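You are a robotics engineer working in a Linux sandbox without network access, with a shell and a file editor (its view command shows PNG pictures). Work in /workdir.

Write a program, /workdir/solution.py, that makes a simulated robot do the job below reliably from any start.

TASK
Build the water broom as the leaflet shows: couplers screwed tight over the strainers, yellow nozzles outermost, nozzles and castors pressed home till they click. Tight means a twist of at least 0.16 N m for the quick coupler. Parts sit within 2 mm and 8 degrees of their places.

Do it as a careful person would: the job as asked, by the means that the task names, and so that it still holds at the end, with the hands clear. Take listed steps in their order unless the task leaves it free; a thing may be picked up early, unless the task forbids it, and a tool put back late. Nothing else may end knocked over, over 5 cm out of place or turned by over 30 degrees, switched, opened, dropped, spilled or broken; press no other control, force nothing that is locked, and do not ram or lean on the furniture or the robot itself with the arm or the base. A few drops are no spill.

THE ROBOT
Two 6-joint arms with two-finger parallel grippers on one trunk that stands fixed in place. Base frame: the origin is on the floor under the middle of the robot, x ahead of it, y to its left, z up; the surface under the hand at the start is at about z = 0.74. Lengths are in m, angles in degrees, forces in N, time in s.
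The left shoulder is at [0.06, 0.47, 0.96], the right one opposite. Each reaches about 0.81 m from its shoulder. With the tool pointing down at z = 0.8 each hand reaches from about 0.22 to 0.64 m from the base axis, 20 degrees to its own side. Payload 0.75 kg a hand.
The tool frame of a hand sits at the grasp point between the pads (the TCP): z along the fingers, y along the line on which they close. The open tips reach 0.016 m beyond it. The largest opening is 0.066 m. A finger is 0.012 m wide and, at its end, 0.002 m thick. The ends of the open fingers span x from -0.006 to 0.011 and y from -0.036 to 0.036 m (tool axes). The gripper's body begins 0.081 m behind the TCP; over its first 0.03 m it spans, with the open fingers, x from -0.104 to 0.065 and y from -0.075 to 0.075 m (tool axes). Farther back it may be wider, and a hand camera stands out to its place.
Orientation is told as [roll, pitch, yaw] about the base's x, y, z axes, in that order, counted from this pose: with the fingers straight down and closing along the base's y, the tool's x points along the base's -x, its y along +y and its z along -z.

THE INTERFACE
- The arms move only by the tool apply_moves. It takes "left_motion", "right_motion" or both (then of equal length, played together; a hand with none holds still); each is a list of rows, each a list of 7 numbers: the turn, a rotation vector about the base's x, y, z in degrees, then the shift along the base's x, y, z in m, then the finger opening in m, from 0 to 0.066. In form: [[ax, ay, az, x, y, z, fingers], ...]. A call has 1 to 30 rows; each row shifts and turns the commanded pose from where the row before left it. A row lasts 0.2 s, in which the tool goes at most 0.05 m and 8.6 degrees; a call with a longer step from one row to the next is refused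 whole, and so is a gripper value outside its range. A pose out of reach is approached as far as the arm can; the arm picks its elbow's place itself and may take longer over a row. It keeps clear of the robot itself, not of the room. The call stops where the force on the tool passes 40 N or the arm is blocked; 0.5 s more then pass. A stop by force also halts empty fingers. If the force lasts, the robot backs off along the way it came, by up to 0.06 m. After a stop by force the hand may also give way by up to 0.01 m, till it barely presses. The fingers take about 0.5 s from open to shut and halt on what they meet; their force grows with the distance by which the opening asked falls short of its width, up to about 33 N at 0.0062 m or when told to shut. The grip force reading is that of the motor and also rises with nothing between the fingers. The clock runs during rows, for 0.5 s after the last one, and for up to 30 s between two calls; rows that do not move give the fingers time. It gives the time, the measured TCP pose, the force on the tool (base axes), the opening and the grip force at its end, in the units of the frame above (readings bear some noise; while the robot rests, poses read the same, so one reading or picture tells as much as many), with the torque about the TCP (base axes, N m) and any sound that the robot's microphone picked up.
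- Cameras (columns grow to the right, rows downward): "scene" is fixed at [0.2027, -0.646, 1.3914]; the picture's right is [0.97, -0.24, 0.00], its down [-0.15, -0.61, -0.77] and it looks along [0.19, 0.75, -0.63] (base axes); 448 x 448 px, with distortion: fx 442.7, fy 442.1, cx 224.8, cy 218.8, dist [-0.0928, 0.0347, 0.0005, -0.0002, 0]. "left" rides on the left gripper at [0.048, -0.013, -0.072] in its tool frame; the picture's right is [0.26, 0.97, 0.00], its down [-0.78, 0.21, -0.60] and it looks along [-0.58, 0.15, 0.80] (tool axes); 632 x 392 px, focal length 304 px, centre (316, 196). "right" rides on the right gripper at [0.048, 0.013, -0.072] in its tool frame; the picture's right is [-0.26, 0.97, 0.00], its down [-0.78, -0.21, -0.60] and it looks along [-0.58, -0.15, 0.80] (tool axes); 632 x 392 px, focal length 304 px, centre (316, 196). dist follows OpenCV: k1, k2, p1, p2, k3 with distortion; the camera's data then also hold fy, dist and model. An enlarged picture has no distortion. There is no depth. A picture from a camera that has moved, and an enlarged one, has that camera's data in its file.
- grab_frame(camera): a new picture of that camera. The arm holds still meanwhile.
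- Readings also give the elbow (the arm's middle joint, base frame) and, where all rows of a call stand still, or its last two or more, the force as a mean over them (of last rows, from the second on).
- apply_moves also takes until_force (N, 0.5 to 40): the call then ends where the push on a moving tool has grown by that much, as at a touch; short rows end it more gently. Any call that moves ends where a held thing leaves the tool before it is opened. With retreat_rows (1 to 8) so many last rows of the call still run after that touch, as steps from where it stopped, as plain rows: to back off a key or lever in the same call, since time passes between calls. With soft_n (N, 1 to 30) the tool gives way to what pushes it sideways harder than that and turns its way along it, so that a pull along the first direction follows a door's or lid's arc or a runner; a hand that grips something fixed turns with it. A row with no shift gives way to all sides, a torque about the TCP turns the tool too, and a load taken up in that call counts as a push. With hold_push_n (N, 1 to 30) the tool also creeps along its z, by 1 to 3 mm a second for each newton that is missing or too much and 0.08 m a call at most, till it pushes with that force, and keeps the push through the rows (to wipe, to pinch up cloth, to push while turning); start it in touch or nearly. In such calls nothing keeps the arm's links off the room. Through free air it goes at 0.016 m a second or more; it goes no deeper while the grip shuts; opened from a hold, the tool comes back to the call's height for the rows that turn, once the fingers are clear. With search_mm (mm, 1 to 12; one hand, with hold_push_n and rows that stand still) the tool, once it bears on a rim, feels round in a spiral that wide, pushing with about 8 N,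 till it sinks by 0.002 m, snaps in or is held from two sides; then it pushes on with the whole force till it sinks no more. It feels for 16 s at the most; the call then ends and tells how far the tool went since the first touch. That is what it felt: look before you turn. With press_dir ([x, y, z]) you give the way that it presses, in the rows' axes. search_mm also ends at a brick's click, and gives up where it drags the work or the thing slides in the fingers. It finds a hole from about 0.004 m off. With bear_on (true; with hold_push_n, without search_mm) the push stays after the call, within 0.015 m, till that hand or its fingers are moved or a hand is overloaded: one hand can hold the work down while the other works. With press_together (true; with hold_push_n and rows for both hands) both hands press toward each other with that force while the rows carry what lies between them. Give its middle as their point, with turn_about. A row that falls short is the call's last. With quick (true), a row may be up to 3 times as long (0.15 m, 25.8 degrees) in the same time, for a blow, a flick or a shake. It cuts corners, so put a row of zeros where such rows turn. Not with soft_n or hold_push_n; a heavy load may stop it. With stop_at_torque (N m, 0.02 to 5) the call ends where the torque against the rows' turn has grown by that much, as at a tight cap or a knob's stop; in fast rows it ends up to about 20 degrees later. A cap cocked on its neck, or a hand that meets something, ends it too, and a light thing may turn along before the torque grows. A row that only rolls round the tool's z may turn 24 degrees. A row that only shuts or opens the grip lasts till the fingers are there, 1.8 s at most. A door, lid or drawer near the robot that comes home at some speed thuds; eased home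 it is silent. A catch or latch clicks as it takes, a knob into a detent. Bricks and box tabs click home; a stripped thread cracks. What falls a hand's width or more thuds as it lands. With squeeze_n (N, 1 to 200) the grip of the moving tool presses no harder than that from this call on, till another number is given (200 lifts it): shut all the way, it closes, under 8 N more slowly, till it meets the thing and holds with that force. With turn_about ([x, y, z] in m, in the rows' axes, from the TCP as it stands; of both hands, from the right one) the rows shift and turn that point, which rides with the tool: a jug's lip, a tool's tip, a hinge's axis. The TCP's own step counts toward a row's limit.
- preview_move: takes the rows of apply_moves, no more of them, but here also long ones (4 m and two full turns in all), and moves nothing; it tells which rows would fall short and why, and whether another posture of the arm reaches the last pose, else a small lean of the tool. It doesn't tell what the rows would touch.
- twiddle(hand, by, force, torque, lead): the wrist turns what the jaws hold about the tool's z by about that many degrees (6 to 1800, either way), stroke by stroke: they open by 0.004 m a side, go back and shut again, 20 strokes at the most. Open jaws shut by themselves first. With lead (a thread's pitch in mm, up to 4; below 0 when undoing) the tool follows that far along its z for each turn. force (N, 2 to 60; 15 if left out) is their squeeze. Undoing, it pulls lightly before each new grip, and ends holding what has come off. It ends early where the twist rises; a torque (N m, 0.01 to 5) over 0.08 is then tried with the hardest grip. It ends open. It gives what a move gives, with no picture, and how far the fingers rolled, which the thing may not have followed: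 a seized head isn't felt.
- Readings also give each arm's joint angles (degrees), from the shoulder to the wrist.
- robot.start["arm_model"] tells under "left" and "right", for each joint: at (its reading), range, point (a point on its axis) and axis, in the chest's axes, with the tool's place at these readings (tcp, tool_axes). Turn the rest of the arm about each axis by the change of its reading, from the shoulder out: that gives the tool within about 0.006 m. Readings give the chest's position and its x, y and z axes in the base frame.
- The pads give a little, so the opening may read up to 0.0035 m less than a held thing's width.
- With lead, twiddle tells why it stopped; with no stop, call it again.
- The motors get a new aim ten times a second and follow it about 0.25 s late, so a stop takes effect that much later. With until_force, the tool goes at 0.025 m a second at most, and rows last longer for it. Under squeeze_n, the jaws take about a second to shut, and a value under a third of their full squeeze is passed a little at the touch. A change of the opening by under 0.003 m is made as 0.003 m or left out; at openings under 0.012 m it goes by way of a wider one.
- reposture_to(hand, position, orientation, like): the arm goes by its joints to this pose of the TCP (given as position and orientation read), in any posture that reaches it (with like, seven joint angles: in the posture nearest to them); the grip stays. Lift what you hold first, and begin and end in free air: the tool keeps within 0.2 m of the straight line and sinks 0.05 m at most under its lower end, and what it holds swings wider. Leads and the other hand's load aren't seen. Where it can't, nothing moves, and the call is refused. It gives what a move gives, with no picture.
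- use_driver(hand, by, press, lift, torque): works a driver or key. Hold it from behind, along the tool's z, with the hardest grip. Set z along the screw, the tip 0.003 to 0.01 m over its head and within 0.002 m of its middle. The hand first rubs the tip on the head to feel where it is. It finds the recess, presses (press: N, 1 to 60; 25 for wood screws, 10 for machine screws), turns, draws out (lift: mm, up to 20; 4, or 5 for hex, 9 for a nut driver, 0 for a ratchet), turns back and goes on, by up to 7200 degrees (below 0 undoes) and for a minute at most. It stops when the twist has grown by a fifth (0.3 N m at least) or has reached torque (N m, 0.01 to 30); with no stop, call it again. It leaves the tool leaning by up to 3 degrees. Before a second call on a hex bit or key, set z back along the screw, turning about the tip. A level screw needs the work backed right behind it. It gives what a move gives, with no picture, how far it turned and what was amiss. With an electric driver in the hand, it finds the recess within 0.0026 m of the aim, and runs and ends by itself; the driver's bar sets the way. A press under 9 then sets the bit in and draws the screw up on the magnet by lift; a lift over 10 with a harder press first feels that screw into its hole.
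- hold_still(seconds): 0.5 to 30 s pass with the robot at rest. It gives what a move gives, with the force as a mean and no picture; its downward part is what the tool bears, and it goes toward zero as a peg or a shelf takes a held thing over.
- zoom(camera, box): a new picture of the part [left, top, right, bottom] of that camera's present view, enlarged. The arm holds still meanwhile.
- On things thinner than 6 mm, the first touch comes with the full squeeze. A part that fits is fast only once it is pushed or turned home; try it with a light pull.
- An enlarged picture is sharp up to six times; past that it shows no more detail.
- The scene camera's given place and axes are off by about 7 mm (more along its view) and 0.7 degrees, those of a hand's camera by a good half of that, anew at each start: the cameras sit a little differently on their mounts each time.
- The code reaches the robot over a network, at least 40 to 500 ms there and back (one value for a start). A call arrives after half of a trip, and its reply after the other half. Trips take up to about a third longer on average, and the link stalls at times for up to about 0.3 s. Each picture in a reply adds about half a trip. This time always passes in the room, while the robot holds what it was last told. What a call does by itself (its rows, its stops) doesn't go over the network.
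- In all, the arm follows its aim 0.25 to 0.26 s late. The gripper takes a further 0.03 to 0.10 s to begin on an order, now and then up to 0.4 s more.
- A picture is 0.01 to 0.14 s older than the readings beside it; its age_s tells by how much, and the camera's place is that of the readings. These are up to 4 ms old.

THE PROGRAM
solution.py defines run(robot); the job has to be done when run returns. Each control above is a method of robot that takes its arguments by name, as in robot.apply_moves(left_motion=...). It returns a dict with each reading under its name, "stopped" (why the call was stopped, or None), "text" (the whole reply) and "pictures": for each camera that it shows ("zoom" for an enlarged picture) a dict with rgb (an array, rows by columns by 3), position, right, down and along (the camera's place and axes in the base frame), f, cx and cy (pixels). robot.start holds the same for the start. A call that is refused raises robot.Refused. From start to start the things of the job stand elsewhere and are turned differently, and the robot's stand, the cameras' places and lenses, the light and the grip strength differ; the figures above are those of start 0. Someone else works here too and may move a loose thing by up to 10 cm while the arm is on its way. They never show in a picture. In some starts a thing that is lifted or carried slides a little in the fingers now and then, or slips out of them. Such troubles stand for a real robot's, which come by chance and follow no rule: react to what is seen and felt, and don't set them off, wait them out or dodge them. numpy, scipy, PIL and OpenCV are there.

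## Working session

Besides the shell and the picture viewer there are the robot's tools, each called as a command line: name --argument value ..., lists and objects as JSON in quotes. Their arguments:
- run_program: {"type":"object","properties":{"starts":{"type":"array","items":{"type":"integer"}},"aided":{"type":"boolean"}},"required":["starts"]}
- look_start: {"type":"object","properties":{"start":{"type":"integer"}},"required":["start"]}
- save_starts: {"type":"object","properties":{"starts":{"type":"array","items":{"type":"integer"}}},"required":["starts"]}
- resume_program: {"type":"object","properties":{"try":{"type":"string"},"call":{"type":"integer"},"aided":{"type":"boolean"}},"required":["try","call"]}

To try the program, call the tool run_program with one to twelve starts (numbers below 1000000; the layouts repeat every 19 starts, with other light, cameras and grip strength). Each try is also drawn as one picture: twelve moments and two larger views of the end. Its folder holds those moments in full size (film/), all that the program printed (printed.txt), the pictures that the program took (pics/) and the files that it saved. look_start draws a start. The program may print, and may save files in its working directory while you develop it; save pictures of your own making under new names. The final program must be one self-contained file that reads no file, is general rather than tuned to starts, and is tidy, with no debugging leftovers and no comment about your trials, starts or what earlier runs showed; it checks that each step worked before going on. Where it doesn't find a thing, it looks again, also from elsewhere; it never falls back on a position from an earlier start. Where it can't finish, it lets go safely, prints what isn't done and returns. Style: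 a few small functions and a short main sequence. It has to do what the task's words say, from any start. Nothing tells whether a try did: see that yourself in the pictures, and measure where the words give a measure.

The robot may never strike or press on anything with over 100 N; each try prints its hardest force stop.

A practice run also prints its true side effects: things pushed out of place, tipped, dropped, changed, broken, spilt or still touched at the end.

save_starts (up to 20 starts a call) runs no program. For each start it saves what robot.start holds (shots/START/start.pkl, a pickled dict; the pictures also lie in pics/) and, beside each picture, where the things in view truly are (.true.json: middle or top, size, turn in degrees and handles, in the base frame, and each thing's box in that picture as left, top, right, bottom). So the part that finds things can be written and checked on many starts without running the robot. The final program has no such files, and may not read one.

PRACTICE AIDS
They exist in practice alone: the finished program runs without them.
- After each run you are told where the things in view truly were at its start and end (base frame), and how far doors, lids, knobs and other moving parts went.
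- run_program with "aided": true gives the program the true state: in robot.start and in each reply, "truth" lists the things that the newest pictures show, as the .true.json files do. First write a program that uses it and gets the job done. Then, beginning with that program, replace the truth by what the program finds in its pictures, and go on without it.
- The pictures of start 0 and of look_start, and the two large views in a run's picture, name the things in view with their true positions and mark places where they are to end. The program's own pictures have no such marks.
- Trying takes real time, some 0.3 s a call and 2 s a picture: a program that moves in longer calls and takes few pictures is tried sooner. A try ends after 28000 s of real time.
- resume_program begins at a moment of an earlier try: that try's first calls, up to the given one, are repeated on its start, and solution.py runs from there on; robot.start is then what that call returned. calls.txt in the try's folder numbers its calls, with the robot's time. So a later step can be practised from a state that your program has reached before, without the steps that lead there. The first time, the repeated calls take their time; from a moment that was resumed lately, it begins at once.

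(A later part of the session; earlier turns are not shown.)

```bash
cd /workdir && cat arm.py plan.py task.py
```

```text
from see import *


# ---------------------------------------------------------------- the arms

UPPER_ARM, FOREARM, HAND = 0.306, 0.300, 0.1997
WIDE = 0.066
SAG = 0.005
JOINT_LOW, JOINT_HIGH = np.array([-120, -50, 27, -172, 6, -172]), np.array([120, 78, 160, 172, 122, 172])
DOWN = np.diag([-1.0, 1, -1])
SLACK = np.array([0.3, 0.65, 0.3, 0.15, 0.15, 0.3]) * DEG
STIFFNESS, SHOULDER_FRICTION = np.array([150, 350, 380, 50, 55, 30]), np.array([0, 3.5, 0, 0, 0, 0])
TRUNK, TRUNK_RADIUS = np.array([-0.05, 0, -0.18]), 0.172
FIRST_DOUBT = np.r_[np.array([1, 0.7, 0.9, 2.5, 2, 2.5, 0.4, 0.4, 1.2]) * DEG, 0.025, 0.025, 0.004, spread(0.6, 2).diagonal()]
JITTER = np.array([0.1, 0.12, 0.12, 0.1, 0.1, 0.15]) * DEG


def forward(q):
    """The tool's pose from the shoulder."""
    R = turn(UP * q[0]) @ turn(EY * q[1])
    elbow = UPPER_ARM * R[:, 2]
    R = R @ turn(EY * q[2])
    wrist = elbow + FOREARM * R[:, 2]
    R = R @ turn(UP * q[3]) @ turn(EY * q[4]) @ turn(UP * q[5])
    return pose(wrist + HAND * R[:, 2], R)


def inverse(T):
    """The joint angles for a tool pose, with the elbow up and the wrist bent forward."""
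    v = T[:3, 3] - HAND * T[:3, 2]
    bend = np.arccos(np.clip((v @ v - UPPER_ARM ** 2 - FOREARM ** 2) / (2 * UPPER_ARM * FOREARM), -1, 1))
    lift = angle(v, UP) - np.arctan2(FOREARM * np.sin(bend), UPPER_ARM + FOREARM * np.cos(bend))
    waist = np.arctan2(v[1], v[0])
    R = (turn(UP * waist) @ turn(EY * (lift + bend))).T @ T[:3, :3]
    return np.array([waist, lift, bend, np.arctan2(R[1, 2], R[0, 2]), np.arccos(np.clip(R[2, 2], -1, 1)),
                     np.arctan2(R[2, 1], -R[2, 0])])


def tool_axes(azimuth, tilt):
    """The tool leaning from straight down toward azimuth, with its camera underneath."""
    return turn(UP * azimuth) @ turn(-EY * tilt) @ DOWN


def as_row(step, opening):
    return [*(step[:3] / DEG).tolist(), *step[3:].tolist(), opening]


class Arm:
    """One arm. Its poses are in the bench's frame. What its camera sees of the bench teaches it where its shoulder
    is (root), how its joints and its hand are off their readings (offsets, bias), and what error is left just now."""

    def __init__(self, robot, hand):
        self.robot, self.hand = robot, hand
        self.side = 1 if hand == "left" else -1
        self.shoulder = np.array([0.06, 0.47 * self.side, 0.96])
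        self.root, self.offsets, self.bias = pose(self.shoulder - UP * 0.74), np.zeros(6), np.eye(4)
        self.doubt, self.error, self.lag = np.diag(FIRST_DOUBT ** 2), np.zeros(6), np.zeros(6)
        self.opening, self.held, self.grip, self.parked, self.clicks = WIDE, None, None, False, 0
        self.table = None
        self.take_in(robot.start)
        self.aim = self.q
        first = Picture(robot.start["pictures"][hand])
        self.told_mount = inv(forward(self.q)) @ shifted(first.read, -self.shoulder)
        self.mount_share, self.mount = find_mount(first, self.told_mount, self.width)

    def take_in(self, reply):
        axes = Rotation.from_euler("xyz", reply[self.hand + "_orientation"], degrees=True).as_matrix() @ DOWN
        self.q = inverse(pose(reply[self.hand + "_position"] - self.shoulder, axes))
        self.width, self.reply = reply[self.hand + "_width"], reply

    @property
    def tool(self):
        return self.pose_at(self.q)

    @property
    def camera(self):
        return self.tool @ self.mount

    def pose_at(self, q):
        return nudged(self.root @ forward(q + self.offsets) @ self.bias, self.error)

    def joints(self, T):
        return inverse(inv(self.root) @ nudged(T, -self.error) @ inv(self.bias)) - self.offsets

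    def jacobian(self):
        tool = self.tool
        return np.array([gap(self.pose_at(self.q + d * 1e-4), tool) / 1e-4 for d in np.eye(6)]).T

    def sensitivity(self):
        """How the tool moves with the offsets, the root and the bias."""
        tool, by_root = self.tool, np.eye(6)
        by_root[3:, :3] = np.cross(np.eye(3), tool[:3, 3] - self.root[:3, 3]).T
        return np.c_[self.jacobian(), by_root, np.kron(np.eye(2), tool[:3, :3])]

    def sway(self):
        """How far the tool may be from where it is reckoned to be."""
        J = self.sensitivity()
        return np.linalg.cholesky(J @ self.doubt @ J.T + spread(0.6, 2) ** 2)

    def learn(self, tool, information=None):
        """Takes in where the tool was seen to be, by a Kalman step if the sighting's information is given."""
        self.error = np.zeros(6)
        if information is not None:
            J = self.sensitivity()
            noise = np.linalg.inv(information + np.eye(6)) + spread(0.5, 1.3) ** 2
            gain = self.doubt @ J.T @ np.linalg.inv(J @ self.doubt @ J.T + noise)
            step = gain @ gap(tool, self.tool)
            self.offsets, self.root = self.offsets + step[:6], nudged(self.root, step[6:12])
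            self.bias = self.bias @ nudged(np.eye(4), step[12:])
            self.doubt = self.doubt - gain @ J @ self.doubt + np.diag(FIRST_DOUBT ** 2) * 1e-4
        self.error = gap(tool, self.tool)

    def bearing(self, point):
        return np.arctan2(*(point - self.root[:3, 3])[1::-1])

    def ease(self, T):
        """How many degrees the joints keep from their limits, a stretched elbow and a straight wrist at T,
        or how many mm the gripper keeps from the trunk, whichever is less."""
        q = self.joints(T) / DEG
        out, _, up = (apply(T, BODY_CORNERS) - self.root[:3, 3] - TRUNK).T
        return min(np.minimum(q - JOINT_LOW, JOINT_HIGH - q).min(), (np.hypot(out, up.clip(0)).min() - TRUNK_RADIUS) / MM)

    def send(self, rows, **options):
        """Plays rows, and tells whether all were played. A stop leaves the aim where the hand is, which is too low."""
        self.parked = False
        for i in range(0, len(rows), 30):
            self.take_in(self.robot.apply_moves(**{self.hand + "_motion": rows[i:i + 30]}, **options))
            self.clicks += any(word in str(self.reply.get("heard")) for word in ("snap", "click"))
            if self.reply["stopped"]:
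                self.aim, self.lag = self.q, self.joints(shifted(self.tool, -UP * SAG)) - self.q
                return False
        return True

    def follow(self, path, rest=False, onward=False):
        """Goes through path, a list of joint angles, or of finger openings to take up on the way. Each aim leads
        by the joint's slack the way it is moving; with rest it is taken back at the end, lest the joint creep on.
        With onward it counts from the last aim, which a hand that bears on something has not reached."""
        q, lag, aims = self.aim if onward else self.q, self.lag, []
        aim, rows = forward(q + lag), []
        lag = lag.clip(-SLACK, SLACK)
        for step in path if np.ndim(path[0]) else [q] + path:
            if np.ndim(step):
                lag, q = np.where(np.abs(step - q) > 0.01 * DEG, np.sign(step - q) * SLACK, lag), step
            else:
                self.opening = float(step)
            aims.append((q + lag, self.opening))
        if rest:
            aims, lag = aims + [aims[-1], aims[-1], (q, self.opening)], 0 * lag
        for angles, opening in aims:
            step, aim = gap(forward(angles), aim), forward(angles)
            n = int(max(np.linalg.norm(step[:3]) / (8.5 * DEG), np.linalg.norm(step[3:]) / 0.049)) + 1
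            rows += [as_row(step / n, opening)] * n
        self.aim, self.lag = q, lag
        return self.send(rows)

    def seek(self):
        """Lowers a held part, feeling round for its hole, till it bears. A search that runs out keeps pushing;
        a stop on force ends that."""
        self.follow(self.line(shifted(self.tool, -UP * 0.004), 0.0021))
        if self.send([[0.0] * 7] * 10, hold_push_n=3, search_mm=4, press_dir=[0, 0, -1]):
            self.send([[0, 0, 0, 0, 0, -0.004, 0]] * 5, until_force=1)

    def load(self):
        """The torque and the force on the tool."""
        return np.r_[self.reply[self.hand + "_torque"], self.reply[self.hand + "_force"]]

    def bear(self, point, force, gain=0.7):
        """A step toward the motor torques that press straight down through point. Only the shoulder is given its
        friction on top, so the other joints stay put and the hand goes straight down."""
        wanted = np.r_[np.cross(point - self.tool[:3, 3], -UP), -UP] * force
        torques = self.jacobian().T @ (wanted + self.load()) + SHOULDER_FRICTION * (force > 0)
        before, self.aim = self.aim, self.aim + gain * torques / STIFFNESS
        step = gap(forward(self.aim + self.lag), forward(before + self.lag)) / 2
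        return self.send([as_row(step, self.opening)] * 2 + [as_row(0 * step, self.opening)] * 2)

    def twist(self, point):
        """The torque on the tool about the upright through point."""
        load = self.load()
        return (load[:3] + np.cross(self.tool[:3, 3] - point, load[3:]))[2]

    def line(self, T, step=0.02, start=None):
        """A straight path to T."""
        start = self.tool if start is None else start
        way = gap(T, start)
        n = int(max(np.linalg.norm(way[:3]) / (7 * DEG), np.linalg.norm(way[3:]) / step)) + 1
        return [self.joints(nudged(start, way * k / n)) for k in range(1, n + 1)]

    def swing(self, q0, q1):
        """A path by the joints from q0 to q1."""
        poses = [forward(q) for q in np.linspace(q0, q1, 9)]
        steps = np.array([gap(a, b) for a, b in zip(poses[1:], poses)])
        n = int(8 * max(np.linalg.norm(steps[:, :3], axis=1).max() / (8 * DEG),
                        np.linalg.norm(steps[:, 3:], axis=1).max() / 0.04)) + 1
        return list(np.linspace(q0, q1, n + 1)[1:])

    def travel(self, T, ceiling, opening=None):
        """A path to T that rises over the ceiling (heights by x), takes up the opening, crosses, and comes straight down."""
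        body = hand_points(self.opening)[::3]
        if self.held:
            body = np.r_[body, apply(self.grip, np.vstack(self.held.kind.shape.corners))]

        def shortfall(pose_):
            x, _, z = apply(pose_, body).T
            return max(0, (np.interp(x, *ceiling) - z).max())

        up, over = (shifted(P, UP * shortfall(P)) for P in (self.tool, T))
        across = self.swing(self.joints(up), self.joints(over))
        for q in across[:-1]:
            P = self.pose_at(q)
            q[1] -= shortfall(P) / np.linalg.norm(P[:3, 3] - self.root[:3, 3])
        return self.line(up, 0.025) + [opening] * (opening is not None) + across + self.line(T, 0.02, over)

    def correction(self, T, tolerance):
        """How far off T the tool is, in tolerances, and the joint angles that should do better. A big joint
        steps too coarsely for small errors, so it is left alone where the others can do without it."""
        miss, J, options = gap(T, self.tool) / tolerance, self.jacobian() / tolerance[:, None], []
        for big in np.ndindex(2, 2, 2):
            A = J * np.r_[big, 1, 1, 1]
            step = np.linalg.solve(A.T @ A + np.eye(6) / (8 * DEG) ** 2, A.T @ miss)
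            options.append((np.sum((miss - A @ step) ** 2) + np.sum((A * JITTER) ** 2), self.q + step))
        return np.abs(miss).max(), min(options, key=lambda o: o[0])[1]

    def settle(self, T, tolerance, tries=5):
        for _ in range(tries):
            miss, q = self.correction(T, tolerance)
            if miss < 1:
                return True
            self.follow([q], rest=True)
        return self.correction(T, tolerance)[0] < 1

    def picture(self):
        pic = Picture(self.robot.grab_frame(camera=self.hand)["pictures"][self.hand])
        self.q = inverse(shifted(pic.read @ inv(self.told_mount), -self.shoulder))
        return pic

    def check_mount(self, pic):
        """Takes the camera's place on the gripper from this picture if it shows the fingertips better."""
        found = find_mount(pic, self.told_mount, self.width)
        self.mount_share, self.mount = max((self.mount_share, self.mount), found, key=lambda f: f[0])

    def enlarged(self, pic, point, radius):
        """An enlarged part of the present view pic, round a ball."""
        seen = apply(inv(self.camera), point)
        half = np.clip(radius * pic.f / max(seen[2], 0.02) / pic.size[1], 1 / 12, 1 / 2) * pic.size
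        middle = np.clip(pic.project(seen), half, pic.size - half)
        box = [int(round(v)) for v in (*(middle - half), *(middle + half))]
        return Picture(self.robot.zoom(camera=self.hand, box=box)["pictures"]["zoom"])
from scene import *


# ---------------------------------------------------------------- choosing grasps

class Obstacles:
    """The table, the bench and some parts, as convex solids."""

    def __init__(self, parts):
        things = [(BENCH, PLACE), (SURROUNDINGS, PLACE)] + [(p.kind.shape, p.T) for p in parts]
        self.planes = [planes @ inv(T) for shape, T in things for planes in shape.solids]
        corners = [apply(T, c) for shape, T in things for c in shape.corners]
        self.lo, self.hi = (np.array([f(c, 0) for c in corners]) + d for f, d in ((np.min, -0.012), (np.max, 0.012)))

    def room(self, T, opening, back=0.0):
        """The least room, up to a few mm, that the gripper has at T and as it backs off from there."""
        pts, margin = hand_cloud(round(opening, 4), back)
        pts = apply(T, pts)
        room = np.minimum(pts[:, 2] + MM - margin, 5 * MM).min()
        for k in np.flatnonzero(((self.lo < pts.max(0)) & (self.hi > pts.min(0))).all(1)):
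            near = ((pts > self.lo[k]) & (pts < self.hi[k])).all(1)
            if near.any():
                planes = self.planes[k]
                room = min(room, ((pts[near] @ planes[:, :3].T + planes[:, 3]).max(1) - margin[near]).min())
        return room


@functools.lru_cache(None)
def hand_cloud(opening, back):
    """The gripper's points, with those that it sweeps when it backs off, and the margin that each should keep."""
    pts = hand_points(opening)
    margin = 1.5 * MM + 0.03 * (0.016 - pts[:, 2])
    if back:
        return np.r_[pts, pts[::2] - UP * back], np.r_[margin, margin[::2]]
    return pts, margin


Grasp = collections.namedtuple("Grasp", "merit arm hold tilt G opening")
Move = collections.namedtuple("Move", "merit part grasp direct")
DEPTHS = 9 * MM, 6.5 * MM, 4 * MM
BACK_OFF = 0.04
SEATING_TILTS = np.array([25, 33, 40, 46, 52, 57, 62]) * DEG
CARRYING_TILTS = np.array([0, 15, -15, 30, -30, 45, 55, 70, -70, 90, -90, 110, -110, 125, -125, 135, -135, 145]) * DEG
GOOD, POOR = 2.0, 0.3


def pinching(point, azimuth, tilt, depth):
    """The tool's pose with point so deep between the fingertips."""
    return pose(point, tool_axes(azimuth, tilt)) @ pose(UP * (depth - 0.016))


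def grasp_pose(kind, hold, tilt, depth, around):
    """The tool in the part's frame, tilted against its axis, with the fingertips clear of the part's ends."""
    tips = [tool_axes(around, tilt)[2] @ [x * MM, 0, depth] for x in (-4.3, 6)]
    height = hold.height
    if abs(tilt) < 70 * DEG and hold is kind.holds[0]:
< truncated lines 304-403 >
...e(kind, hold, tilt, DEPTHS[0], around), 0)
            return setting(grasp, seatings(kind, self.y), fitted)[0] > 0

        return {arm: [tilt for tilt in SEATING_TILTS if any(reaches(arm, tilt, a) for a in arounds)] for arm in self.arms}

    def round_seat(self, parts):
        return Obstacles([p for p in parts if not p.seated or p.distance(EY * self.y * MM) > 0.01])

    def others(self, *parts):
        return [p for p in self.parts if p not in parts]

    def direct(self, part, others):
        best, obstacles, at_seat = Move(-99, part, None, True), Obstacles(others), self.round_seat(others)
        for arm in self.arms:
            for grasp in grasps(arm, part, self.kind.holds[0], obstacles, self.tilts[arm]):
                if 1.1 * grasp.merit + 0.3 > best.merit:
                    worth = setting(grasp, seatings(self.kind, self.y), at_seat)[0]
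                    worth = min(worth, grasp.merit) + 0.1 * (worth + grasp.merit) - 0.5 * grasp.tilt
                    best = max(best, Move(worth, part, grasp, True), key=lambda m: m.merit)
        return best

    def resting_places(self, kind, others):
        """Some level, free places apart from each other, the roomiest first."""
        size, chosen = 0.6 * kind.height + 0.008, []
        places = [support(p) for p in grid((-0.235, -0.1), (-0.2, 0.26), 0.02)]
        flat = [p for p in places if all(support(p + d)[2] == p[2] for d in circle(size, 0, 8))
                and (p[2] == 0 or (p[0] > -0.14 and abs(p[1]) < 0.16 and kind is not CASTOR))]
        space = [min([o.distance(p) - o.kind.height / 2 for o in others] + [0.08]) for p in flat]
        middle = np.mean([arm.root[1, 3] for arm in self.arms])
        for p, room in sorted(zip(flat, space), key=lambda f: 0.1 * abs(f[0][1] - middle) - f[1]):
            if room > size and all(np.linalg.norm(p - c) > 0.05 for c in chosen):
                chosen.append(p)
        return chosen[:8]

    def rest(self, part, firsts):
        """Of the grasps firsts, the one with which a part can best be left somewhere and taken on from there.
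        Gives the merit, the grasp and the pose to leave the part in."""
        others, best = self.others(part), (-99, None, None)
        obstacles = Obstacles(others)
        for point in sorted(self.resting_places(part.kind, others), key=part.distance):
            onward = {}
            for grasp in firsts:
                for T in rests(part.kind, grasp, point) if grasp.merit > best[0] + 0.1 else ():
                    worth = min(grasp.merit, setting(grasp, [T], obstacles)[0])
                    if worth > best[0] + 0.1:
                        left = Part(part.kind, shifted(T, UP * (point[2] - part.kind.lowest(T))))
                        way = tuple(T[:3, 2].round(2)), part.kind is CASTOR and tuple(T[:3, 1].round())
                        if way not in onward:
                            onward[way] = self.direct(left, others).merit if part.kind is self.kind else 9
                        anyhow = -1 - 2 * part.moves - abs(T[0, 2])
                        best = max(best, (min(worth, max(onward[way], anyhow)), grasp, T), key=lambda b: b[0])
            if best[0] > min(GOOD, max(g.merit for g in firsts) - 0.2):
                break
        return best

    def carrying(self, part, others):
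        """A few good grasps to carry a part with, by its other holds too if the first will not do."""
        obstacles, found = Obstacles(others), []
        for hold in part.kind.holds:
            if max([g.merit for g in found], default=0) < 1:
                found += [g for arm in self.arms for g in grasps(arm, part, hold, obstacles, CARRYING_TILTS)]
        found.sort(key=lambda g: 0.3 * (part.T @ g.G)[2, 2] - g.merit)
        return found[:6] + [g for g in found[6:] if g.merit > found[0].merit - 2]

    def relay(self, part):
        firsts = self.carrying(part, self.others(part))
        worth, grasp, _ = self.rest(part, firsts) if firsts else (-99, None, None)
        return Move(worth, part, grasp, False)

    def clearing(self, part):
        """The moves that take a neighbour out of a part's way."""
        def ease(*gone):
            return max([g.merit for g in self.carrying(part, self.others(part, *gone))], default=-99)

        now = ease()
        for other in self.others(part) if now < POOR else ():
            if not other.seated and other.distance(part.centre) < 0.09:
                freed = ease(other)
                if freed > now + 1.5:
                    move = self.relay(other)
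                    yield move._replace(merit=min(move.merit, freed) - 0.3)

    def best(self):
        def worth(move):
            return move.merit - 0.8 * (not move.direct) - 0.4 * len(move.part.failed) - 2 * (move.part.score < LIKELY)

        loose = [p for p in self.parts if not p.seated]
        loose = [p for p in loose if p.distance(EY * self.y * MM) < 0.016] or [p for p in loose if p.kind is self.kind]
        moves = [self.direct(part, self.others(part)) if part.kind is self.kind else self.relay(part) for part in loose]
        for part in loose:
            if max(map(worth, moves)) < GOOD - 1:
                moves.append(self.relay(part))
        for part in loose:
            if max(m.merit for m in moves) < POOR:
                moves += self.clearing(part)
        return max((m for m in moves if m.grasp), key=worth, default=None)


# ---------------------------------------------------------------- choosing how to turn a coupler or a castor

TURNING_OPENING = 0.037


class Sweep:
    """The headings lo to hi, in degrees, through which an arm can swing round a coupler that it holds at point.
    It comes and goes at the heading door."""

    def __init__(self, arm, point, tilt, depth):
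        self.arm, self.point, self.tilt, self.depth = arm, point, tilt, depth
        self.lo = self.hi = self.door = None

    def at(self, azimuth, sunk=0.0):
        return pinching(self.point - UP * sunk, azimuth * DEG, self.tilt * DEG, self.depth)

    def path(self, start, end, sunk=0.0):
        steps = np.linspace(0, 1, int(abs(end - start) / 8) + 2)[1:]
        return [self.arm.joints(self.at(start + k * (end - start), k * sunk)) for k in steps]


def sweeps(arms, point, depth, ease, obstacles):
    for arm, tilt in itertools.product(arms, range(30, 67, 4)):
        sweep = Sweep(arm, point, tilt, depth)

        def clear(azimuth, back=0.0):
            T = sweep.at(azimuth)
            return arm.ease(T) > ease and obstacles.room(T, TURNING_OPENING, back) > -1.5 * MM

        for good, azimuths in itertools.groupby(range(-120, 121, 4), clear):
            azimuths = list(azimuths)
            doors = {a: min(usable(arm, sweep.at(a)), 14) - abs(a) / 30 for a in azimuths if good and clear(a, BACK_OFF)
                     and usable(arm, sweep.at(a)) > 1 and arm.ease(sweep.at(a) @ pose(-UP * BACK_OFF)) > 3}
            if doors:
                found = Sweep(arm, point, tilt, depth)
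                found.lo, found.hi, found.door = azimuths[0], azimuths[-1], max(doors, key=doors.get)
                yield found


def upright(T, turned=0.0):
    """The pose T without its lean, and turned about its axis."""
    return frame(T[:3, 3], UP, T[:3, 0]) @ pose(R=turn(UP * turned))


def swivels(arms, start, skew, obstacles):
    """The grasps and angles to turn a castor at start by its wheel: by skew, or by a quarter turn if that is too far."""
    turns = [skew] if abs(skew) < 110 * DEG else [-np.pi / 2, np.pi / 2]
    for arm, hold, side, tilt, by in itertools.product(arms, CASTOR.holds[2:], (0, np.pi), SEATING_TILTS, turns):
        G, opening = grasp_pose(CASTOR, hold, tilt, DEPTHS[0], hold.side + side), 2 * hold.girth + 12 * MM
        path = [upright(start, a) @ G for a in np.linspace(0, by, 7)]
        ease = min([arm.ease(T) for T in path] + [usable(arm, T, 0.05) for T in path[::6]])
        if ease > 0 and snug(CASTOR, G, hold.girth):
            room = min(obstacles.room(T, opening, BACK_OFF) for T in path)
            yield Grasp(merit(ease, room) - abs(tilt - 40 * DEG) + ease / 100, arm, hold, tilt, G, opening), by
from plan import *


# ---------------------------------------------------------------- getting about and finding things

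class Stuck(Exception):
    """The job cannot go on."""


class Mishap(Stuck):
    """Something went wrong that another try may mend."""


LOOKOUTS = ((-0.05, -0.22), (-0.22, -0.2), (-0.22, -0.05), (-0.22, 0.08), (-0.22, 0.25), (-0.05, 0.28), (-0.05, 0.12),
            (-0.25, 0.38), (-0.2, -0.34))


def overview(arm, point, distance=0.33):
    """A tool pose from which the camera sees a point of the table as steeply as the arm's reach allows."""
    for tilt in range(-20, 50, 5):
        R = tool_axes(arm.bearing(point), tilt * DEG)
        T = pose(point - R @ apply(arm.mount, unit(np.array([0.03, -0.27, 1])) * distance), R)
        if arm.ease(T) > 5:
            break
    return T


class Survey:
    """The two arms and what is known of the parts."""

    def __init__(self, robot):
        self.arms = [Arm(robot, "left"), Arm(robot, "right")]
        self.parts, self.hints, self.rounds = [], [], 0

    def ceiling(self):
        """The heights to keep over, far from the bar and near it. A part is carried low, so that it cannot fall far."""
        held = [arm.held for arm in self.arms if arm.held]
        parts = [p for p in self.parts if p not in held]
        high = 0.03 + max([PIN_TOP * MM] + [p.top for p in parts])
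        low = 0.025 + max([0.04] + [p.top for p in parts if not p.seated])
        return (-0.13, -0.06), (low if held else high, high)

    def go(self, arm, T, opening=None):
        """Parks the other arm, and brings this one to T over everything."""
        for other in self.arms:
            if other is not arm and not other.parked:
                self.park(other)
        arm.error = np.zeros(6)
        arm.follow(arm.travel(T, self.ceiling(), opening), rest=True)
        self.check_hold(arm)
        miss = gap(T, arm.tool)
        say('  go', arm.hand, T[:3, 3] * 1e3, 'miss', miss * U6, 'q', arm.q / DEG)
        if np.linalg.norm(miss[:3]) > 12 * DEG or np.linalg.norm(miss[3:]) > 0.035:
            raise Mishap(f"the {arm.hand} hand did not get to its place")

    def check_hold(self, arm):
        part = arm.held
        if part and arm.width < part.hold.girth:
            arm.held = None
            self.forget(part, arm.tool[:3, 3], part.centre)
            raise Mishap(f"the {part.kind.name} slipped out of the fingers")

    def park(self, arm):
        arm.follow(arm.travel(arm.root @ pose((0.23, 0, 0.09), DOWN), self.ceiling()))
        arm.parked = True

    def see_bench(self, arm, points, middle, reach):
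        """Looks at the points in turn till the bench shows within reach of middle. Gives its pose from the camera."""
        for point in points:
            self.go(arm, overview(arm, np.array([*point, 0])))
            pic = arm.picture()
            before = arm.mount
            arm.check_mount(pic)
            say('mount', arm.hand, arm.mount_share, gap(arm.mount, arm.told_mount) * U6, gap(arm.mount, before) * U6)
            camera, fingers = arm.camera, (fingers_shape(arm.width), inv(arm.mount), MM)
            free = ~outline(pic, fingers[0].corners, fingers[1], 4)
            poses = [pose((*middle, 0), turn(UP * a * DEG)) for a in range(-12, 13, 3)]
            shifts = grid((-reach[0], reach[0]), (-reach[1], reach[1]), 0.005)
            fits = [fit([pic], [(BENCH, PLACE)], inv(camera) @ T, spread(3, 6), [fingers], reaches=(6, 3, 3))
                    for T in likeliest(pic, camera, BENCH, poses, shifts, free, 4)]
            T, share, count, _ = max(fits, key=lambda f: (f[1] - 0.5) * f[2])
            say('bench', arm.hand, share, count, (camera @ T)[:3, 3] * 1e3)
            if share > 0.68 and count > 500:
                return T
        raise Stuck("the spray bar was not found")

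    def find_bench(self):
        """Finds the bench, whose frame is used from then on, and lets each arm learn where it stands."""
        left, right = self.arms
        T = self.see_bench(left, [(0.5, 0.08), (0.47, 0.16), (0.45, 0)], (0.57, 0.07), (0.12, 0.2))
        origin = (left.camera @ T)[:3, 3] * [1, 1, 0]
        for arm in self.arms:
            arm.root = shifted(arm.root, -origin)
        left.learn(inv(T) @ inv(left.mount))
        self.scan(left)
        T = self.see_bench(right, [(-0.05, -0.08), (-0.08, -0.16), (-0.1, 0)], (0, 0), (0.06, 0.06))
        right.learn(inv(T) @ inv(right.mount))
        self.scan(right)

    def scan(self, arm):
        """Adds the parts that the camera shows now and that are not well known yet."""
        view = View(arm, self.parts)
        for colour, point in view.spots():
            kinds = [kind for kind in KINDS if kind.colour == colour or (colour, kind) == ("brass", YELLOW)]
            size = kinds[0].height
            known = any(p.kind in kinds and p.score > LIKELY and p.distance(point) < 0.5 * size + 0.002 for p in self.parts)
            if not known and view.shows(point + UP * 0.012, 0.6 * size):
                score, kind, T = view.identify(kinds, point)
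                say('  spot', colour, point * 1e3, round(float(score), 2), kind and (kind.name, Part(kind, T).centre * 1e3, T[:3, 2] * 10))
                if score > POSSIBLE:
                    self.note(Part(kind, T, score).ground(arm.camera[:3, 3]))

    def note(self, part):
        """Keeps a sighting unless there is a better one of the same thing, and drops needless doubtful ones."""
        rivals = [p for p in self.parts if p.distance(part.centre) < (0.022 if p.kind is part.kind is CASTOR else 0.012)]
        if all(not p.seated and p.score < part.score for p in rivals):
            self.parts[:] = [p for p in self.parts if p not in rivals] + [part]
        self.parts[:] = [p for p in self.parts if p.score > LIKELY or self.known(p.kind) < KINDS[p.kind]]

    def known(self, kind):
        return sum(p.kind is kind and p.score > LIKELY for p in self.parts)

    def forget(self, part, *places):
        """Drops a part that is no longer where it was, and notes where to look for it first."""
        self.parts.remove(part)
        self.hints = [place[:2] for place in places or [part.centre]] + self.hints

    def hunt(self, kinds):
        """Looks over the bench till all parts of the kinds are known, each time from other places."""
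        offset = heading(2.4 * self.rounds)[:2] * 0.05 * (self.rounds > 0)
        points, self.hints = self.hints + [offset + point for point in LOOKOUTS], []
        for point in points:
            if all(self.known(kind) >= KINDS[kind] for kind in kinds):
                break
            arm = min(self.arms, key=lambda a: np.linalg.norm(a.root[:2, 3] - point))
            self.go(arm, overview(arm, np.array([*point, 0]), 0.33 - 0.04 * (self.rounds % 2)), WIDE)
            self.scan(arm)
        self.rounds += 1
```

```bash
cd /workdir && cat scene.py; grep -n -B12 -A12 pop runs/040_start78/say.txt | cut -c1-220
```

```text
from arm import *


# ---------------------------------------------------------------- the parts and where they lie

Hold = collections.namedtuple("Hold", "height girth side roll trail", defaults=(0, 0))
ANY, ALONG_WHEEL, ACROSS_WHEEL = None, 0, np.pi / 2
HEADINGS = np.arange(24) * 15 * DEG


class Kind:
    """A sort of part. sizes are, in mm: its height, the height of the middle of its coloured solids, and the lowest
    that fingertips may reach when it is fitted. holds are the heights and radii at which it can be gripped, the
    side from which, and how far off its axis; it is fitted by the first, and a short part can also be taken by its
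    ends. levels are the heights of its foot over the table: where it meets what takes it, where it
    comes to rest, and when it is home. rolls are the turns about its axis that make it look different.
    push is the hardest that it is pressed to make it click."""

    def __init__(self, name, colour, shape, coloured, sizes, holds, levels, rolls=(0,), push=0):
        self.name, self.colour, self.shape, self.rolls, self.push = name, colour, shape, np.array(rolls) * DEG, push
        self.height, self.middle, self.low = np.array(sizes) * MM
        self.mouth, self.rest, self.home = np.array(levels) * MM
        self.coloured = [shape.corners[k] for k in coloured]
        self.holds = [Hold(height * MM, girth * MM, side, 0, sum(off) * MM) for height, girth, side, *off in holds]
        if self.height < 0.04:
            self.holds += [Hold(self.height / 2, self.height / 2, ANY, roll * DEG) for roll in (-90, 90)]

    def lowest(self, T):
        return apply(T, np.vstack(self.shape.corners))[:, 2].min()

    def resting(self, point, azimuth, tilt, roll):
        """Its pose on a level surface with its middle over point."""
        R = turn(UP * azimuth) @ turn(EY * tilt) @ turn(UP * roll)
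        return pose(point - R[:, 2] * [1, 1, 0] * self.middle - UP * self.lowest(pose(R=R)), R)


STRAINER = Kind("strainer", "blue", strainer_shape(), [1], (20, 15, 11.5), [(16, 6.7, ANY)], (PORT_TOP, 33.8, 33.8))
COUPLER = Kind("coupler", "brass", coupler_shape(), [0, 1, 2], (35.5, 18, 15), [(26, 12.85, ANY), (6.5, 13.8, ANY)],
               (54, 37.6, BAR_TOP), (0, 20, 40))
YELLOW, GREEN = (Kind(colour + " nozzle", colour, nozzle_shape(), [1], (26, 19.5, 15), [(20.5, 10.5, ANY), (3, 5.5, ANY)],
                      (68.5, 61.5, 55.5), push=22) for colour in ("yellow", "green"))
SPACER = Kind("spacer", "red", spacer_shape(), [0], (14, 7, 2.5), [(7, 10.9, ANY)], (PIN_TOP, BAR_TOP, BAR_TOP))
CASTOR = Kind("castor", "black", castor_shape(), [0, 1, 2], (67, 33, 2),
              [(11, 10.9, ACROSS_WHEEL), (11, 10.9, ALONG_WHEEL), (48, 19, ACROSS_WHEEL, 3), (42, 11.4, ALONG_WHEEL)],
              (PIN_TOP, 47.6, 46.5), (0, 90, 180, 270), push=28)
KINDS = {STRAINER: 4, COUPLER: 4, YELLOW: 2, GREEN: 2, SPACER: 2, CASTOR: 2}
BENCH, SURROUNDINGS = bench_shape(), surroundings_shape()
PLACE = np.eye(4)
TABLE, AREA = ((-0.305, 0.055), (-0.29, 0.44)), ((-0.32, 0.06), (-0.4, 0.46))
NEXT_TABLE = np.array([(x, y, 0) for x in (-0.25, 0.2) for y in (-0.296, -0.5)])
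TOPS = (BAR_TOP, -15, 15, -1, 169), (17, -181, -89, 33, 217), (6.3, -36, 36, -1, 190), (0, -999, 999, -1, 999)
POSSIBLE, LIKELY, SURE = 0.55, 0.8, 0.97


def colours(pic, table):
    """A mask for each colour of part, judged against the table's colour under the same light."""
    r, g, b = np.moveaxis(np.log(pic.smooth + 6) - table, 2, 0)
    warm = (g - b > 0.22) & (r - g > -0.4)
    return {"blue": (b - g + 0.6 * (r - g) > 0.3) & (g - r > 0.3), "red": r - g > 0.4, "brass": warm,
            "green": (g - r > 0.75) & (g - b > 0.05), "yellow": warm & (g - b > 0.6),
            "black": (r < -0.9) & (np.abs(b - g - 0.33) < 0.25) & (np.abs(g - r - 0.3) < 0.25)}


def evidence(pic, kind, T, share, mask, free):
    """How well a fitted pose explains the picture: by its edges, and by the colour within its outline."""
    covered = outline(pic, kind.coloured, T)
    near = outline(pic, kind.shape.corners, T, grow=int(2 * MM * pic.f / T[2, 3]))
    rim = outline(pic, kind.shape.corners, T, grow=int(5 * MM * pic.f / T[2, 3])) & ~near
    inside = (mask & covered & free).sum() / max((covered & free).sum(), 1)
    return share + 0.4 * min(inside, 0.6) - 0.5 * (mask & rim & free).sum() / max((rim & free).sum(), 1)


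def fit_part(pics, camera, kind, T, freedom, screens, rough=True):
    """Fits a part, starting from the pose T. Gives the pose, the share of edge points found and their number."""
    centre = pose(UP * kind.height / 2)
    T, share, count, _ = fit(pics, [(kind.shape, inv(centre))], inv(camera) @ T @ centre, freedom, screens, rough)
    return camera @ T @ inv(centre), share, count


def recognise(pic, camera, kinds, point, table, free, screens):
    """The evidence for, kind and pose of the part that an enlarged picture most likely shows over point."""
    masks, results = colours(pic, table), [(0, None, None)]
    sigma = 1.3 * MM * pic.f / np.linalg.norm(point - camera[:3, 3])

    def try_out(kind, T):
        T, share, count = fit_part([pic], camera, kind, T, spread(8, 2.5), screens)
        if kind is SPACER and T[2, 2] - 0.3 * T[0, 2] < 0:
            T = T @ pose(UP * kind.height, DOWN)
        if count > 40:
            results.append((evidence(pic, kind, inv(camera) @ T, share, masks[kind.colour], free), kind, T))

    def try_tilt(kind, place, tilt, count):
        reach = 0.35 * kind.height + 4 * MM
        shifts = grid((-reach, reach), (-reach, reach), 1.2 * MM + kind.height / 50)
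        turns = itertools.product(HEADINGS, kind.rolls) if tilt % 180 else [(0, a) for a in HEADINGS]
        poses = [kind.resting(place, azimuth, tilt * DEG, roll) for azimuth, roll in turns]
        for T in likeliest(pic, camera, kind.shape, poses, shifts, free, count, sigma):
            try_out(kind, T)

    for kind, (tilt, count) in itertools.product(kinds, ((90, 4), (0, 1), (180, 1))):
        try_tilt(kind, point, tilt, count)
    for tilt, kind in itertools.product((70, 110, 50, 130), kinds):
        if max(r[0] for r in results) < 0.88:
            try_tilt(kind, point * [1, 1, 0], tilt, 2)
    for size in (18, 36, 18, 10):
        best, kind, T = max(results, key=lambda r: r[0])
        if kind is None or best > (SURE if size < 30 else LIKELY):
            continue
        for axis in np.r_[np.eye(3), -np.eye(3)]:
            try_out(kind, about(apply(T, UP * kind.height / 2), T[:3, :3] @ axis * size * DEG) @ T)
    return max(results, key=lambda r: r[0])


class Part:
    """A part at the pose T, with the evidence for it and the tool poses in which taking it has failed."""

    def __init__(self, kind, T, score=1.0):
        self.kind, self.T, self.score, self.seated, self.failed, self.moves = kind, T, score, False, [], 0
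        self.hold = kind.holds[0]

    @property
    def centre(self):
        return apply(self.T, UP * self.kind.height / 2)

    @property
    def top(self):
        return apply(self.T, np.vstack(self.kind.shape.corners))[:, 2].max()

    def distance(self, point):
        return np.linalg.norm((self.centre - point)[:2])

    def ground(self, eye):
        """Moves the pose along the line of sight from eye, if a few mm will set it on what lies under it."""
        rise, sight = support(self.centre)[2] - self.kind.lowest(self.T), eye - self.centre
        if abs(rise) < 5 * MM:
            self.T = shifted(self.T, sight * rise / sight[2])
        return self


def support(point):
    """The point of the bar, a plate, the fixture or the table that lies under point."""
    x, y = np.clip([point[0] / MM, abs(point[1]) / MM], -900, 900)
    return np.r_[point[:2], next(z * MM for z, x0, x1, y0, y1 in TOPS if x0 < x < x1 and y0 < y < y1)]


class View:
    """A picture from a hand's camera. The bench's edges in it show where the camera truly is."""

    def __init__(self, arm, parts):
        self.arm, self.pic = arm, arm.picture()
        self.fingers = (fingers_shape(arm.width), inv(arm.mount), MM)
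        self.fixed = [(BENCH, PLACE)] + [(p.kind.shape, p.T) for p in parts if p.seated]
        sway, rng = arm.sway(), np.random.default_rng(0)
        fits = [self.fit_bench([self.pic], arm.tool, sway)]
        while len(fits) < 12 and max(f[0] for f in fits) < 0.7 and fits[0][1] > 100:
            fits.append(self.fit_bench([self.pic], nudged(arm.tool, 1.5 * sway @ rng.normal(size=6)), sway))
        self.share, self.count, tool, information = max(fits, key=lambda f: f[0] * (f[1] > 120))
        self.sure = self.share > 0.62 and self.count > 120
        self.moved = len(fits), gap(tool, arm.tool)
        if self.sure:
            arm.learn(tool, information)

    def fit_bench(self, pics, tool, sway, rough=True, margin=2 * MM):
        """Fits the tool's pose by the bench. Gives the share of edge points found, their number, pose, information."""
        arm, here = self.arm, pose(tool[:3, 3])
        T = inv(tool @ arm.mount) @ here
        axes = np.kron(np.eye(2), T[:3, :3])
        held = [(arm.held.kind.shape, inv(arm.mount) @ arm.grip, margin)] if arm.held else []
        T, share, count, information = fit(pics, [(shape, inv(here) @ A) for shape, A in self.fixed], T, axes @ sway,
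                                           [self.fingers] + held, rough)
        return share, count, here @ inv(T) @ inv(arm.mount), axes.T @ information @ axes

    def refine(self, pic):
        """Sharpens the tool's pose by an enlarged picture."""
        if self.sure:
            self.share, self.count, tool, _ = self.fit_bench([self.pic, pic], self.arm.tool, spread(0.4, 1), False, 0.6 * MM)
            self.arm.learn(tool)

    def free(self, pic):
        return ~outline(pic, self.fingers[0].corners, self.fingers[1], int(pic.f / 70))

    def screens(self, part=None):
        """What may hide a part."""
        things = [(shape, T) for shape, T in self.fixed if part is None or T is not part.T]
        return [self.fingers] + [(shape, inv(self.arm.camera) @ T, -MM) for shape, T in things]

    def table_colour(self):
        pic, T = self.pic, inv(self.arm.camera)
        pts = apply(T, grid(*TABLE, 0.008))
        uv = pic.project(pts[pts[:, 2] > 0.02])
        uv = uv[pic.inside(uv)]
        bare = self.free(pic) & ~outline(pic, BENCH.corners + SURROUNDINGS.corners, T)
        colour = np.log(np.array([pic.smooth[v, u] for u, v in uv.astype(int) if bare[v, u]]).reshape(-1, 3) + 6)
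        if len(colour) > 20:
            self.arm.table = np.median(colour, 0)
        return self.arm.table

    def spots(self):
        """The colours and places of the patches that may be parts."""
        pic, camera = self.pic, self.arm.camera
        T, found = inv(camera), []
        masks = colours(pic, self.table_colour())
        free = self.free(pic) & ~outline(pic, SURROUNDINGS.corners, T)
        for shape, seat in self.fixed[1:]:
            free &= ~outline(pic, shape.corners, T @ seat, 4)
        tops = [corners[corners[:, 2] > 0.016] for corners in BENCH.corners if corners[:, 0].min() < -0.15]
        masks["black"] &= ~outline(pic, BENCH.corners, T, 1) | outline(pic, tops, T)
        masks["green"] &= ~outline(pic, [NEXT_TABLE], T)
        scale = pic.f * MM / camera[2, 3] * 0.85
        for colour, size, least in (("blue", 4, 0.1), ("red", 7, 0.15), ("green", 6, 0.15), ("brass", 8, 0.15),
                                    ("black", 15, 0.13)):
            blur = cv2.GaussianBlur((masks[colour] & free).astype(np.float32), (0, 0), size * scale)
            for v, u in np.argwhere((blur > least) & (blur == cv2.dilate(blur, np.ones((int(3 * size * scale) | 1,) * 2)))):
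                ray = camera[:3, :3] @ pic.ray((u, v))
                hits = [support(camera[:3, 3] + ray * ((z + 14) * MM - camera[2, 3]) / ray[2]) for z, *_ in TOPS]
                point = next(hit for hit, (z, *_) in zip(hits, TOPS) if hit[2] >= z * MM)
                inside = all(lo < x < hi for x, (lo, hi) in zip(point, AREA))
                if inside and ray[2] < -0.7 * np.linalg.norm(ray):
                    found.append((colour, point))
        return found

    def identify(self, kinds, point):
        size = max(kind.height for kind in kinds)
        pic = self.arm.enlarged(self.pic, point + UP * 0.012, 0.6 * size + 0.012)
        return recognise(pic, self.arm.camera, kinds, point, self.arm.table, self.free(pic), self.screens())

    def locate(self, pic, part, poses, freedom, enough=LIKELY):
        """Fits a part to an enlarged picture from the poses in turn. Gives the best fit's evidence and pose."""
        camera, free, best = self.arm.camera, self.free(pic), (0, poses[0])
        mask = colours(pic, self.arm.table)[part.kind.colour]
        for T in poses:
            T, share, count = fit_part([pic], camera, part.kind, T, freedom, self.screens(part))
            score = evidence(pic, part.kind, inv(camera) @ T, share, mask, free) * (count > 40)
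            best = max(best, (score, T), key=lambda b: b[0])
            if score > enough:
                break
        return best

    def shows(self, point, radius):
        """Whether a ball is wholly in sight."""
        uv = self.pic.project(apply(inv(self.arm.camera), point + circle(radius, 0, 12)))
        return self.pic.inside(uv).all() and self.free(self.pic)[tuple(uv.astype(int).T[::-1])].all()
545-[789 1800]   push 6 [-0.1 -1.   8.3] [-0.2  0.1  0.  -0.7 -0.4 -2. ] None
546-[790 1802]   push 8 [-3.7 -1.9 12.2] [-0.3 -0.  -0.1 -0.7 -0.3 -2. ] None
547-[791 1803]   push 10 [-2.5 -0.7 12.5] [-0.3 -0.  -0.4 -0.8 -0.4 -2.1] None
548-[792 1805]   push 12 [-2.4 -1.8 15.7] [-0.4 -0.2 -0.5 -0.8 -0.3 -2.1] None
549-[793 1806]   push 14 [-0.8 -1.3 15.9] [-0.3 -0.  -0.6 -0.7 -0.3 -2.1] None
550-[794 1808]   push 16 [-1.2 -0.8 17.8] [-0.4 -0.2 -0.7 -0.7 -0.3 -2.1] None
551-[795 1810]   push 18 [-0.5  0.  21. ] [-0.3 -0.3 -0.8 -0.8 -0.4 -2.2] None
552-[796 1811]   push 20 [-2.   0.1 22.2] [-0.3 -0.4 -0.8 -0.7 -0.3 -2.1] None
553-[797 1813]   push 22 [-2.8 -1.5 25.1] [-0.3 -0.5 -0.8 -0.7 -0.3 -2.1] None
554-[798 1814]   push 24 [-2.  -1.5 26.9] [-0.2 -0.5 -0.8 -0.7 -0.3 -2.2] None
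555-[799 1816]    TEXT heard: snap
556-[799 1816]   push 26 [-0.8 -1.2 26.4] [-0.  -0.4 -1.1 -0.9 -0.3 -2.5] snap
557:[800 1818]    TEXT heard: pop
558-[803 1820]   look castor 1.17 [ 0.  -1.2 -1.6 -0.9 -0.3  0. ] at [   0.7 -150.6   47.4] [-0.1 -0.  10. ] bench True 0.77 641 1 [ 0.1 -1.6 -0.  -1.  -0.5 -0.6]
559-[803 1820] checkpoint 15
560-[803 1820] move castor [-196.4    0.8   12.2] [-0.4 -0.9 -0. ] left tilt 62 direct True merit 2.32
561-[805 1834]   go left [-197.3   -1.    55.8] miss [-1.  -1.2  0.7  2.7 -1.4  9.7] q [-64.1  69.7  40.3  19.2  88.   50.6]
562-[807 1834]   look castor 1.04 [-0.2 -0.3 -0.2 -0.2  0.3  0.2] at [-181.5   31.    13.3] [-4.5 -8.9 -0.3] bench True 0.84 273 1 [ 0.1  0.1  0.  -0.2  0.6  0.9]
563-[811 1843]   settled [ 1.  -0.8 -1.4  0.5  1.1  1.4] [ 1.3 -1.7 -1.7]
564-[812 1844]   width 21.7 want 21.8
565-[815 1846]   inhand 1.03 [-0.4  0.3 -0.2  0.2  0.1 -0.2] w 21.7 bench True 0.92 309 1 [-0.   0.5 -0.  -0.1 -0.3  0.6]
566-[817 1857]   go left [ -7.  150.  102.8] miss [-1.3 -0.3 -2.5  1.2  1.  -4.9] q [ -42.7   45.4   95.2  103.5   39.9 -136. ]
567-[819 1857]   inhand 1.15 [ 0.2  0.  -0.5 -0.1 -0.1  0.2] w 21.7 bench True 0.86 157 1 [ 0.  -0.9 -0.3  0.4  0.5 -0.2]
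568-[819 1857]   foot [ 0.5 -0.5 25.4] lean 1.2 [-1.3  0.3  0.4]
569-[822 1863]   aligned [-0.2 -0.2 -0.7  0.7  0.  -0.3]
```

```bash
cd /workdir && sed -n 48,160p plan.py; ls runs/040_start78; grep -n -i castor runs/040_start78/*.txt | grep -v say.txt | head
```

```text
    """The tool's pose with point so deep between the fingertips."""
    return pose(point, tool_axes(azimuth, tilt)) @ pose(UP * (depth - 0.016))


def grasp_pose(kind, hold, tilt, depth, around):
    """The tool in the part's frame, tilted against its axis, with the fingertips clear of the part's ends."""
    tips = [tool_axes(around, tilt)[2] @ [x * MM, 0, depth] for x in (-4.3, 6)]
    height = hold.height
    if abs(tilt) < 70 * DEG and hold is kind.holds[0]:
        height = max(height, kind.low - min(tips))
    elif abs(tilt) > 105 * DEG:
        height = min(height, kind.height - 2.5 * MM - max(tips))
    return pinching((hold.trail, 0, height), around, tilt, depth) @ pose(R=turn(UP * hold.roll))


def snug(kind, G, girth):
    """Whether the fingers can shut to girth without meeting the part anywhere else."""
    pts = hand_cloud(round(2 * girth, 4), 0)[0]
    return np.all(kind.shape.distance(apply(G, pts)) > np.where(pts[:, 2] > -0.008, -MM, 1.5 * MM))


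def usable(arm, T, above=0.12):
    """The arm's ease at T and on the way to it from above, where the tool points down enough."""
    if T[2, 2] > -np.cos(66 * DEG) or abs(T[2, 1]) > 0.45:
        return -1
    hover, ease = T @ pose(-UP * BACK_OFF), 99
    for P, rise, grace in ((T, 0, 0), (hover, 0, 0), (T, 0.05, 1), (hover, 0.05, 3), (T, above, 5)):
        if ease > 0:
            ease = min(ease, arm.ease(shifted(P, UP * rise)) + grace)
    return ease


def merit(ease, room):
    return min(ease, 12) / 12 + min(room, 4 * MM) / (2 * MM) - 3 * (room < 0)


def grasps(arm, part, hold, obstacles, tilts):
    """The best way to take a part by a hold for each of the tilts. In a tight place the hand may be off centre."""
    kind, T, found = part.kind, part.T, []
    arounds = np.arctan2(-T[2, 1], -T[2, 0]) + np.arange(30) * 12 * DEG
    if hold.side is not ANY:
        arounds = arounds[np.abs(np.sin(arounds - hold.side)) < 0.37]
    dodges = [side * d for side in (-1, 1) for d in [EY * 2 * MM] + [EX * 4 * MM] * bool(hold.roll)]

    def rate(G, opening, worth):
        room = obstacles.room(T @ G, opening, BACK_OFF)
        repeats = sum(np.linalg.norm(gap(T @ G, F)[:3]) < 14 * DEG for F in part.failed)
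        return Grasp(worth + merit(ease, room) - 3 * abs((T @ G)[2, 1]) - repeats, arm, hold, tilt, G, opening), room

    for tilt in [np.pi / 2] if hold.roll else tilts:
        options = []
        for around in arounds:
            ease = usable(arm, T @ grasp_pose(kind, hold, tilt, DEPTHS[0], around))
            for depth, spare in itertools.product(DEPTHS, (12 * MM, 7 * MM)) if ease > 0 else ():
                G, opening = grasp_pose(kind, hold, tilt, depth, around), 2 * hold.girth + spare
                worth = (depth + spare / 2 - 15 * MM) / (6 * MM)
                grasp, room = rate(G, opening, worth)
                options.append((grasp, G))
                if -7 * MM < room < MM and spare < 8 * MM and depth < DEPTHS[0]:
                    options += [(rate(G @ pose(d), opening, worth - 0.5)[0], G) for d in dodges]
                if room > 3 * MM or room < -14 * MM:
                    break
        options.sort(key=lambda o: -o[0].merit)
        found += itertools.islice((grasp for grasp, G in options if snug(kind, G, hold.girth)), 1)
    return found


def setting(grasp, poses, obstacles):
    """The merit of the best of the poses to set a part down in, and that pose."""
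    options = [(-99, None)]
    for T in poses:
        ease = usable(grasp.arm, T @ grasp.G)
        if ease > 0:
            options.append((merit(ease, obstacles.room(T @ grasp.G, 2 * grasp.hold.girth + 8 * MM, BACK_OFF)) + ease / 100, T))
    return max(options, key=lambda o: o[0])


def seatings(kind, y, step=15):
    """A part's poses on the seat at y. A castor's wheel lies along the bar."""
    turns = (90, -90) if kind is CASTOR else range(0, 360, step)
    return [pose((0, y * MM, kind.home), turn(UP * a * DEG)) for a in turns]


def rests(kind, grasp, point):
    """The poses in which a held part can be left over point, standing or lying. Where the fingertips reach lower
    than the part, it is let go a little over the surface."""
    tips = apply(grasp.G, hand_cloud(round(2 * grasp.hold.girth, 4), 0)[0])
    roll = -np.arctan2(grasp.G[1, 2], grasp.G[0, 2])
    ways = [(np.pi / 2, roll, 5 * MM)] + [(0, 0, 2 * MM)] * (kind not in (YELLOW, GREEN))
    for (tilt, roll, drop), azimuth in itertools.product(ways, HEADINGS[::2]):
        T = kind.resting(point, azimuth, tilt, roll)
        yield shifted(T, UP * np.clip(point[2] + 3.5 * MM - apply(T, tips)[:, 2].min(), 0, drop))


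class Planner:
    """Finds the next move that brings a part of some kind to the seat at y: straight there, by a resting place
    from which it can be taken in a better way or by the other arm, or by first moving a part that is in the way."""

    def __init__(self, arms, parts, kind, y):
        self.arms, self.parts, self.kind, self.y = arms, parts, kind, y

    def tilts(self):
        """For each arm, the tilts with which it can reach the seat."""
        kind, hold, fitted = self.kind, self.kind.holds[0], self.round_seat([p for p in self.parts if p.seated])
        arounds = [0] if hold.side is ANY else hold.side + np.array([-20, 0, 20]) * DEG

        def reaches(arm, tilt, around):
            grasp = Grasp(0, arm, hold, tilt, grasp_pose(kind, hold, tilt, DEPTHS[0], around), 0)
            return setting(grasp, seatings(kind, self.y), fitted)[0] > 0

        return {arm: [tilt for tilt in SEATING_TILTS if any(reaches(arm, tilt, a) for a in arounds)] for arm in self.arms}

calls.txt
ck_0.pkl
ck_1.pkl
ck_10.pkl
ck_11.pkl
ck_12.pkl
ck_13.pkl
ck_14.pkl
ck_15.pkl
ck_2.pkl
ck_3.pkl
ck_4.pkl
ck_5.pkl
ck_6.pkl
ck_7.pkl
ck_8.pkl
ck_9.pkl
film
film.png
log.pk
pics
printed.txt
say.txt
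solution.py
```

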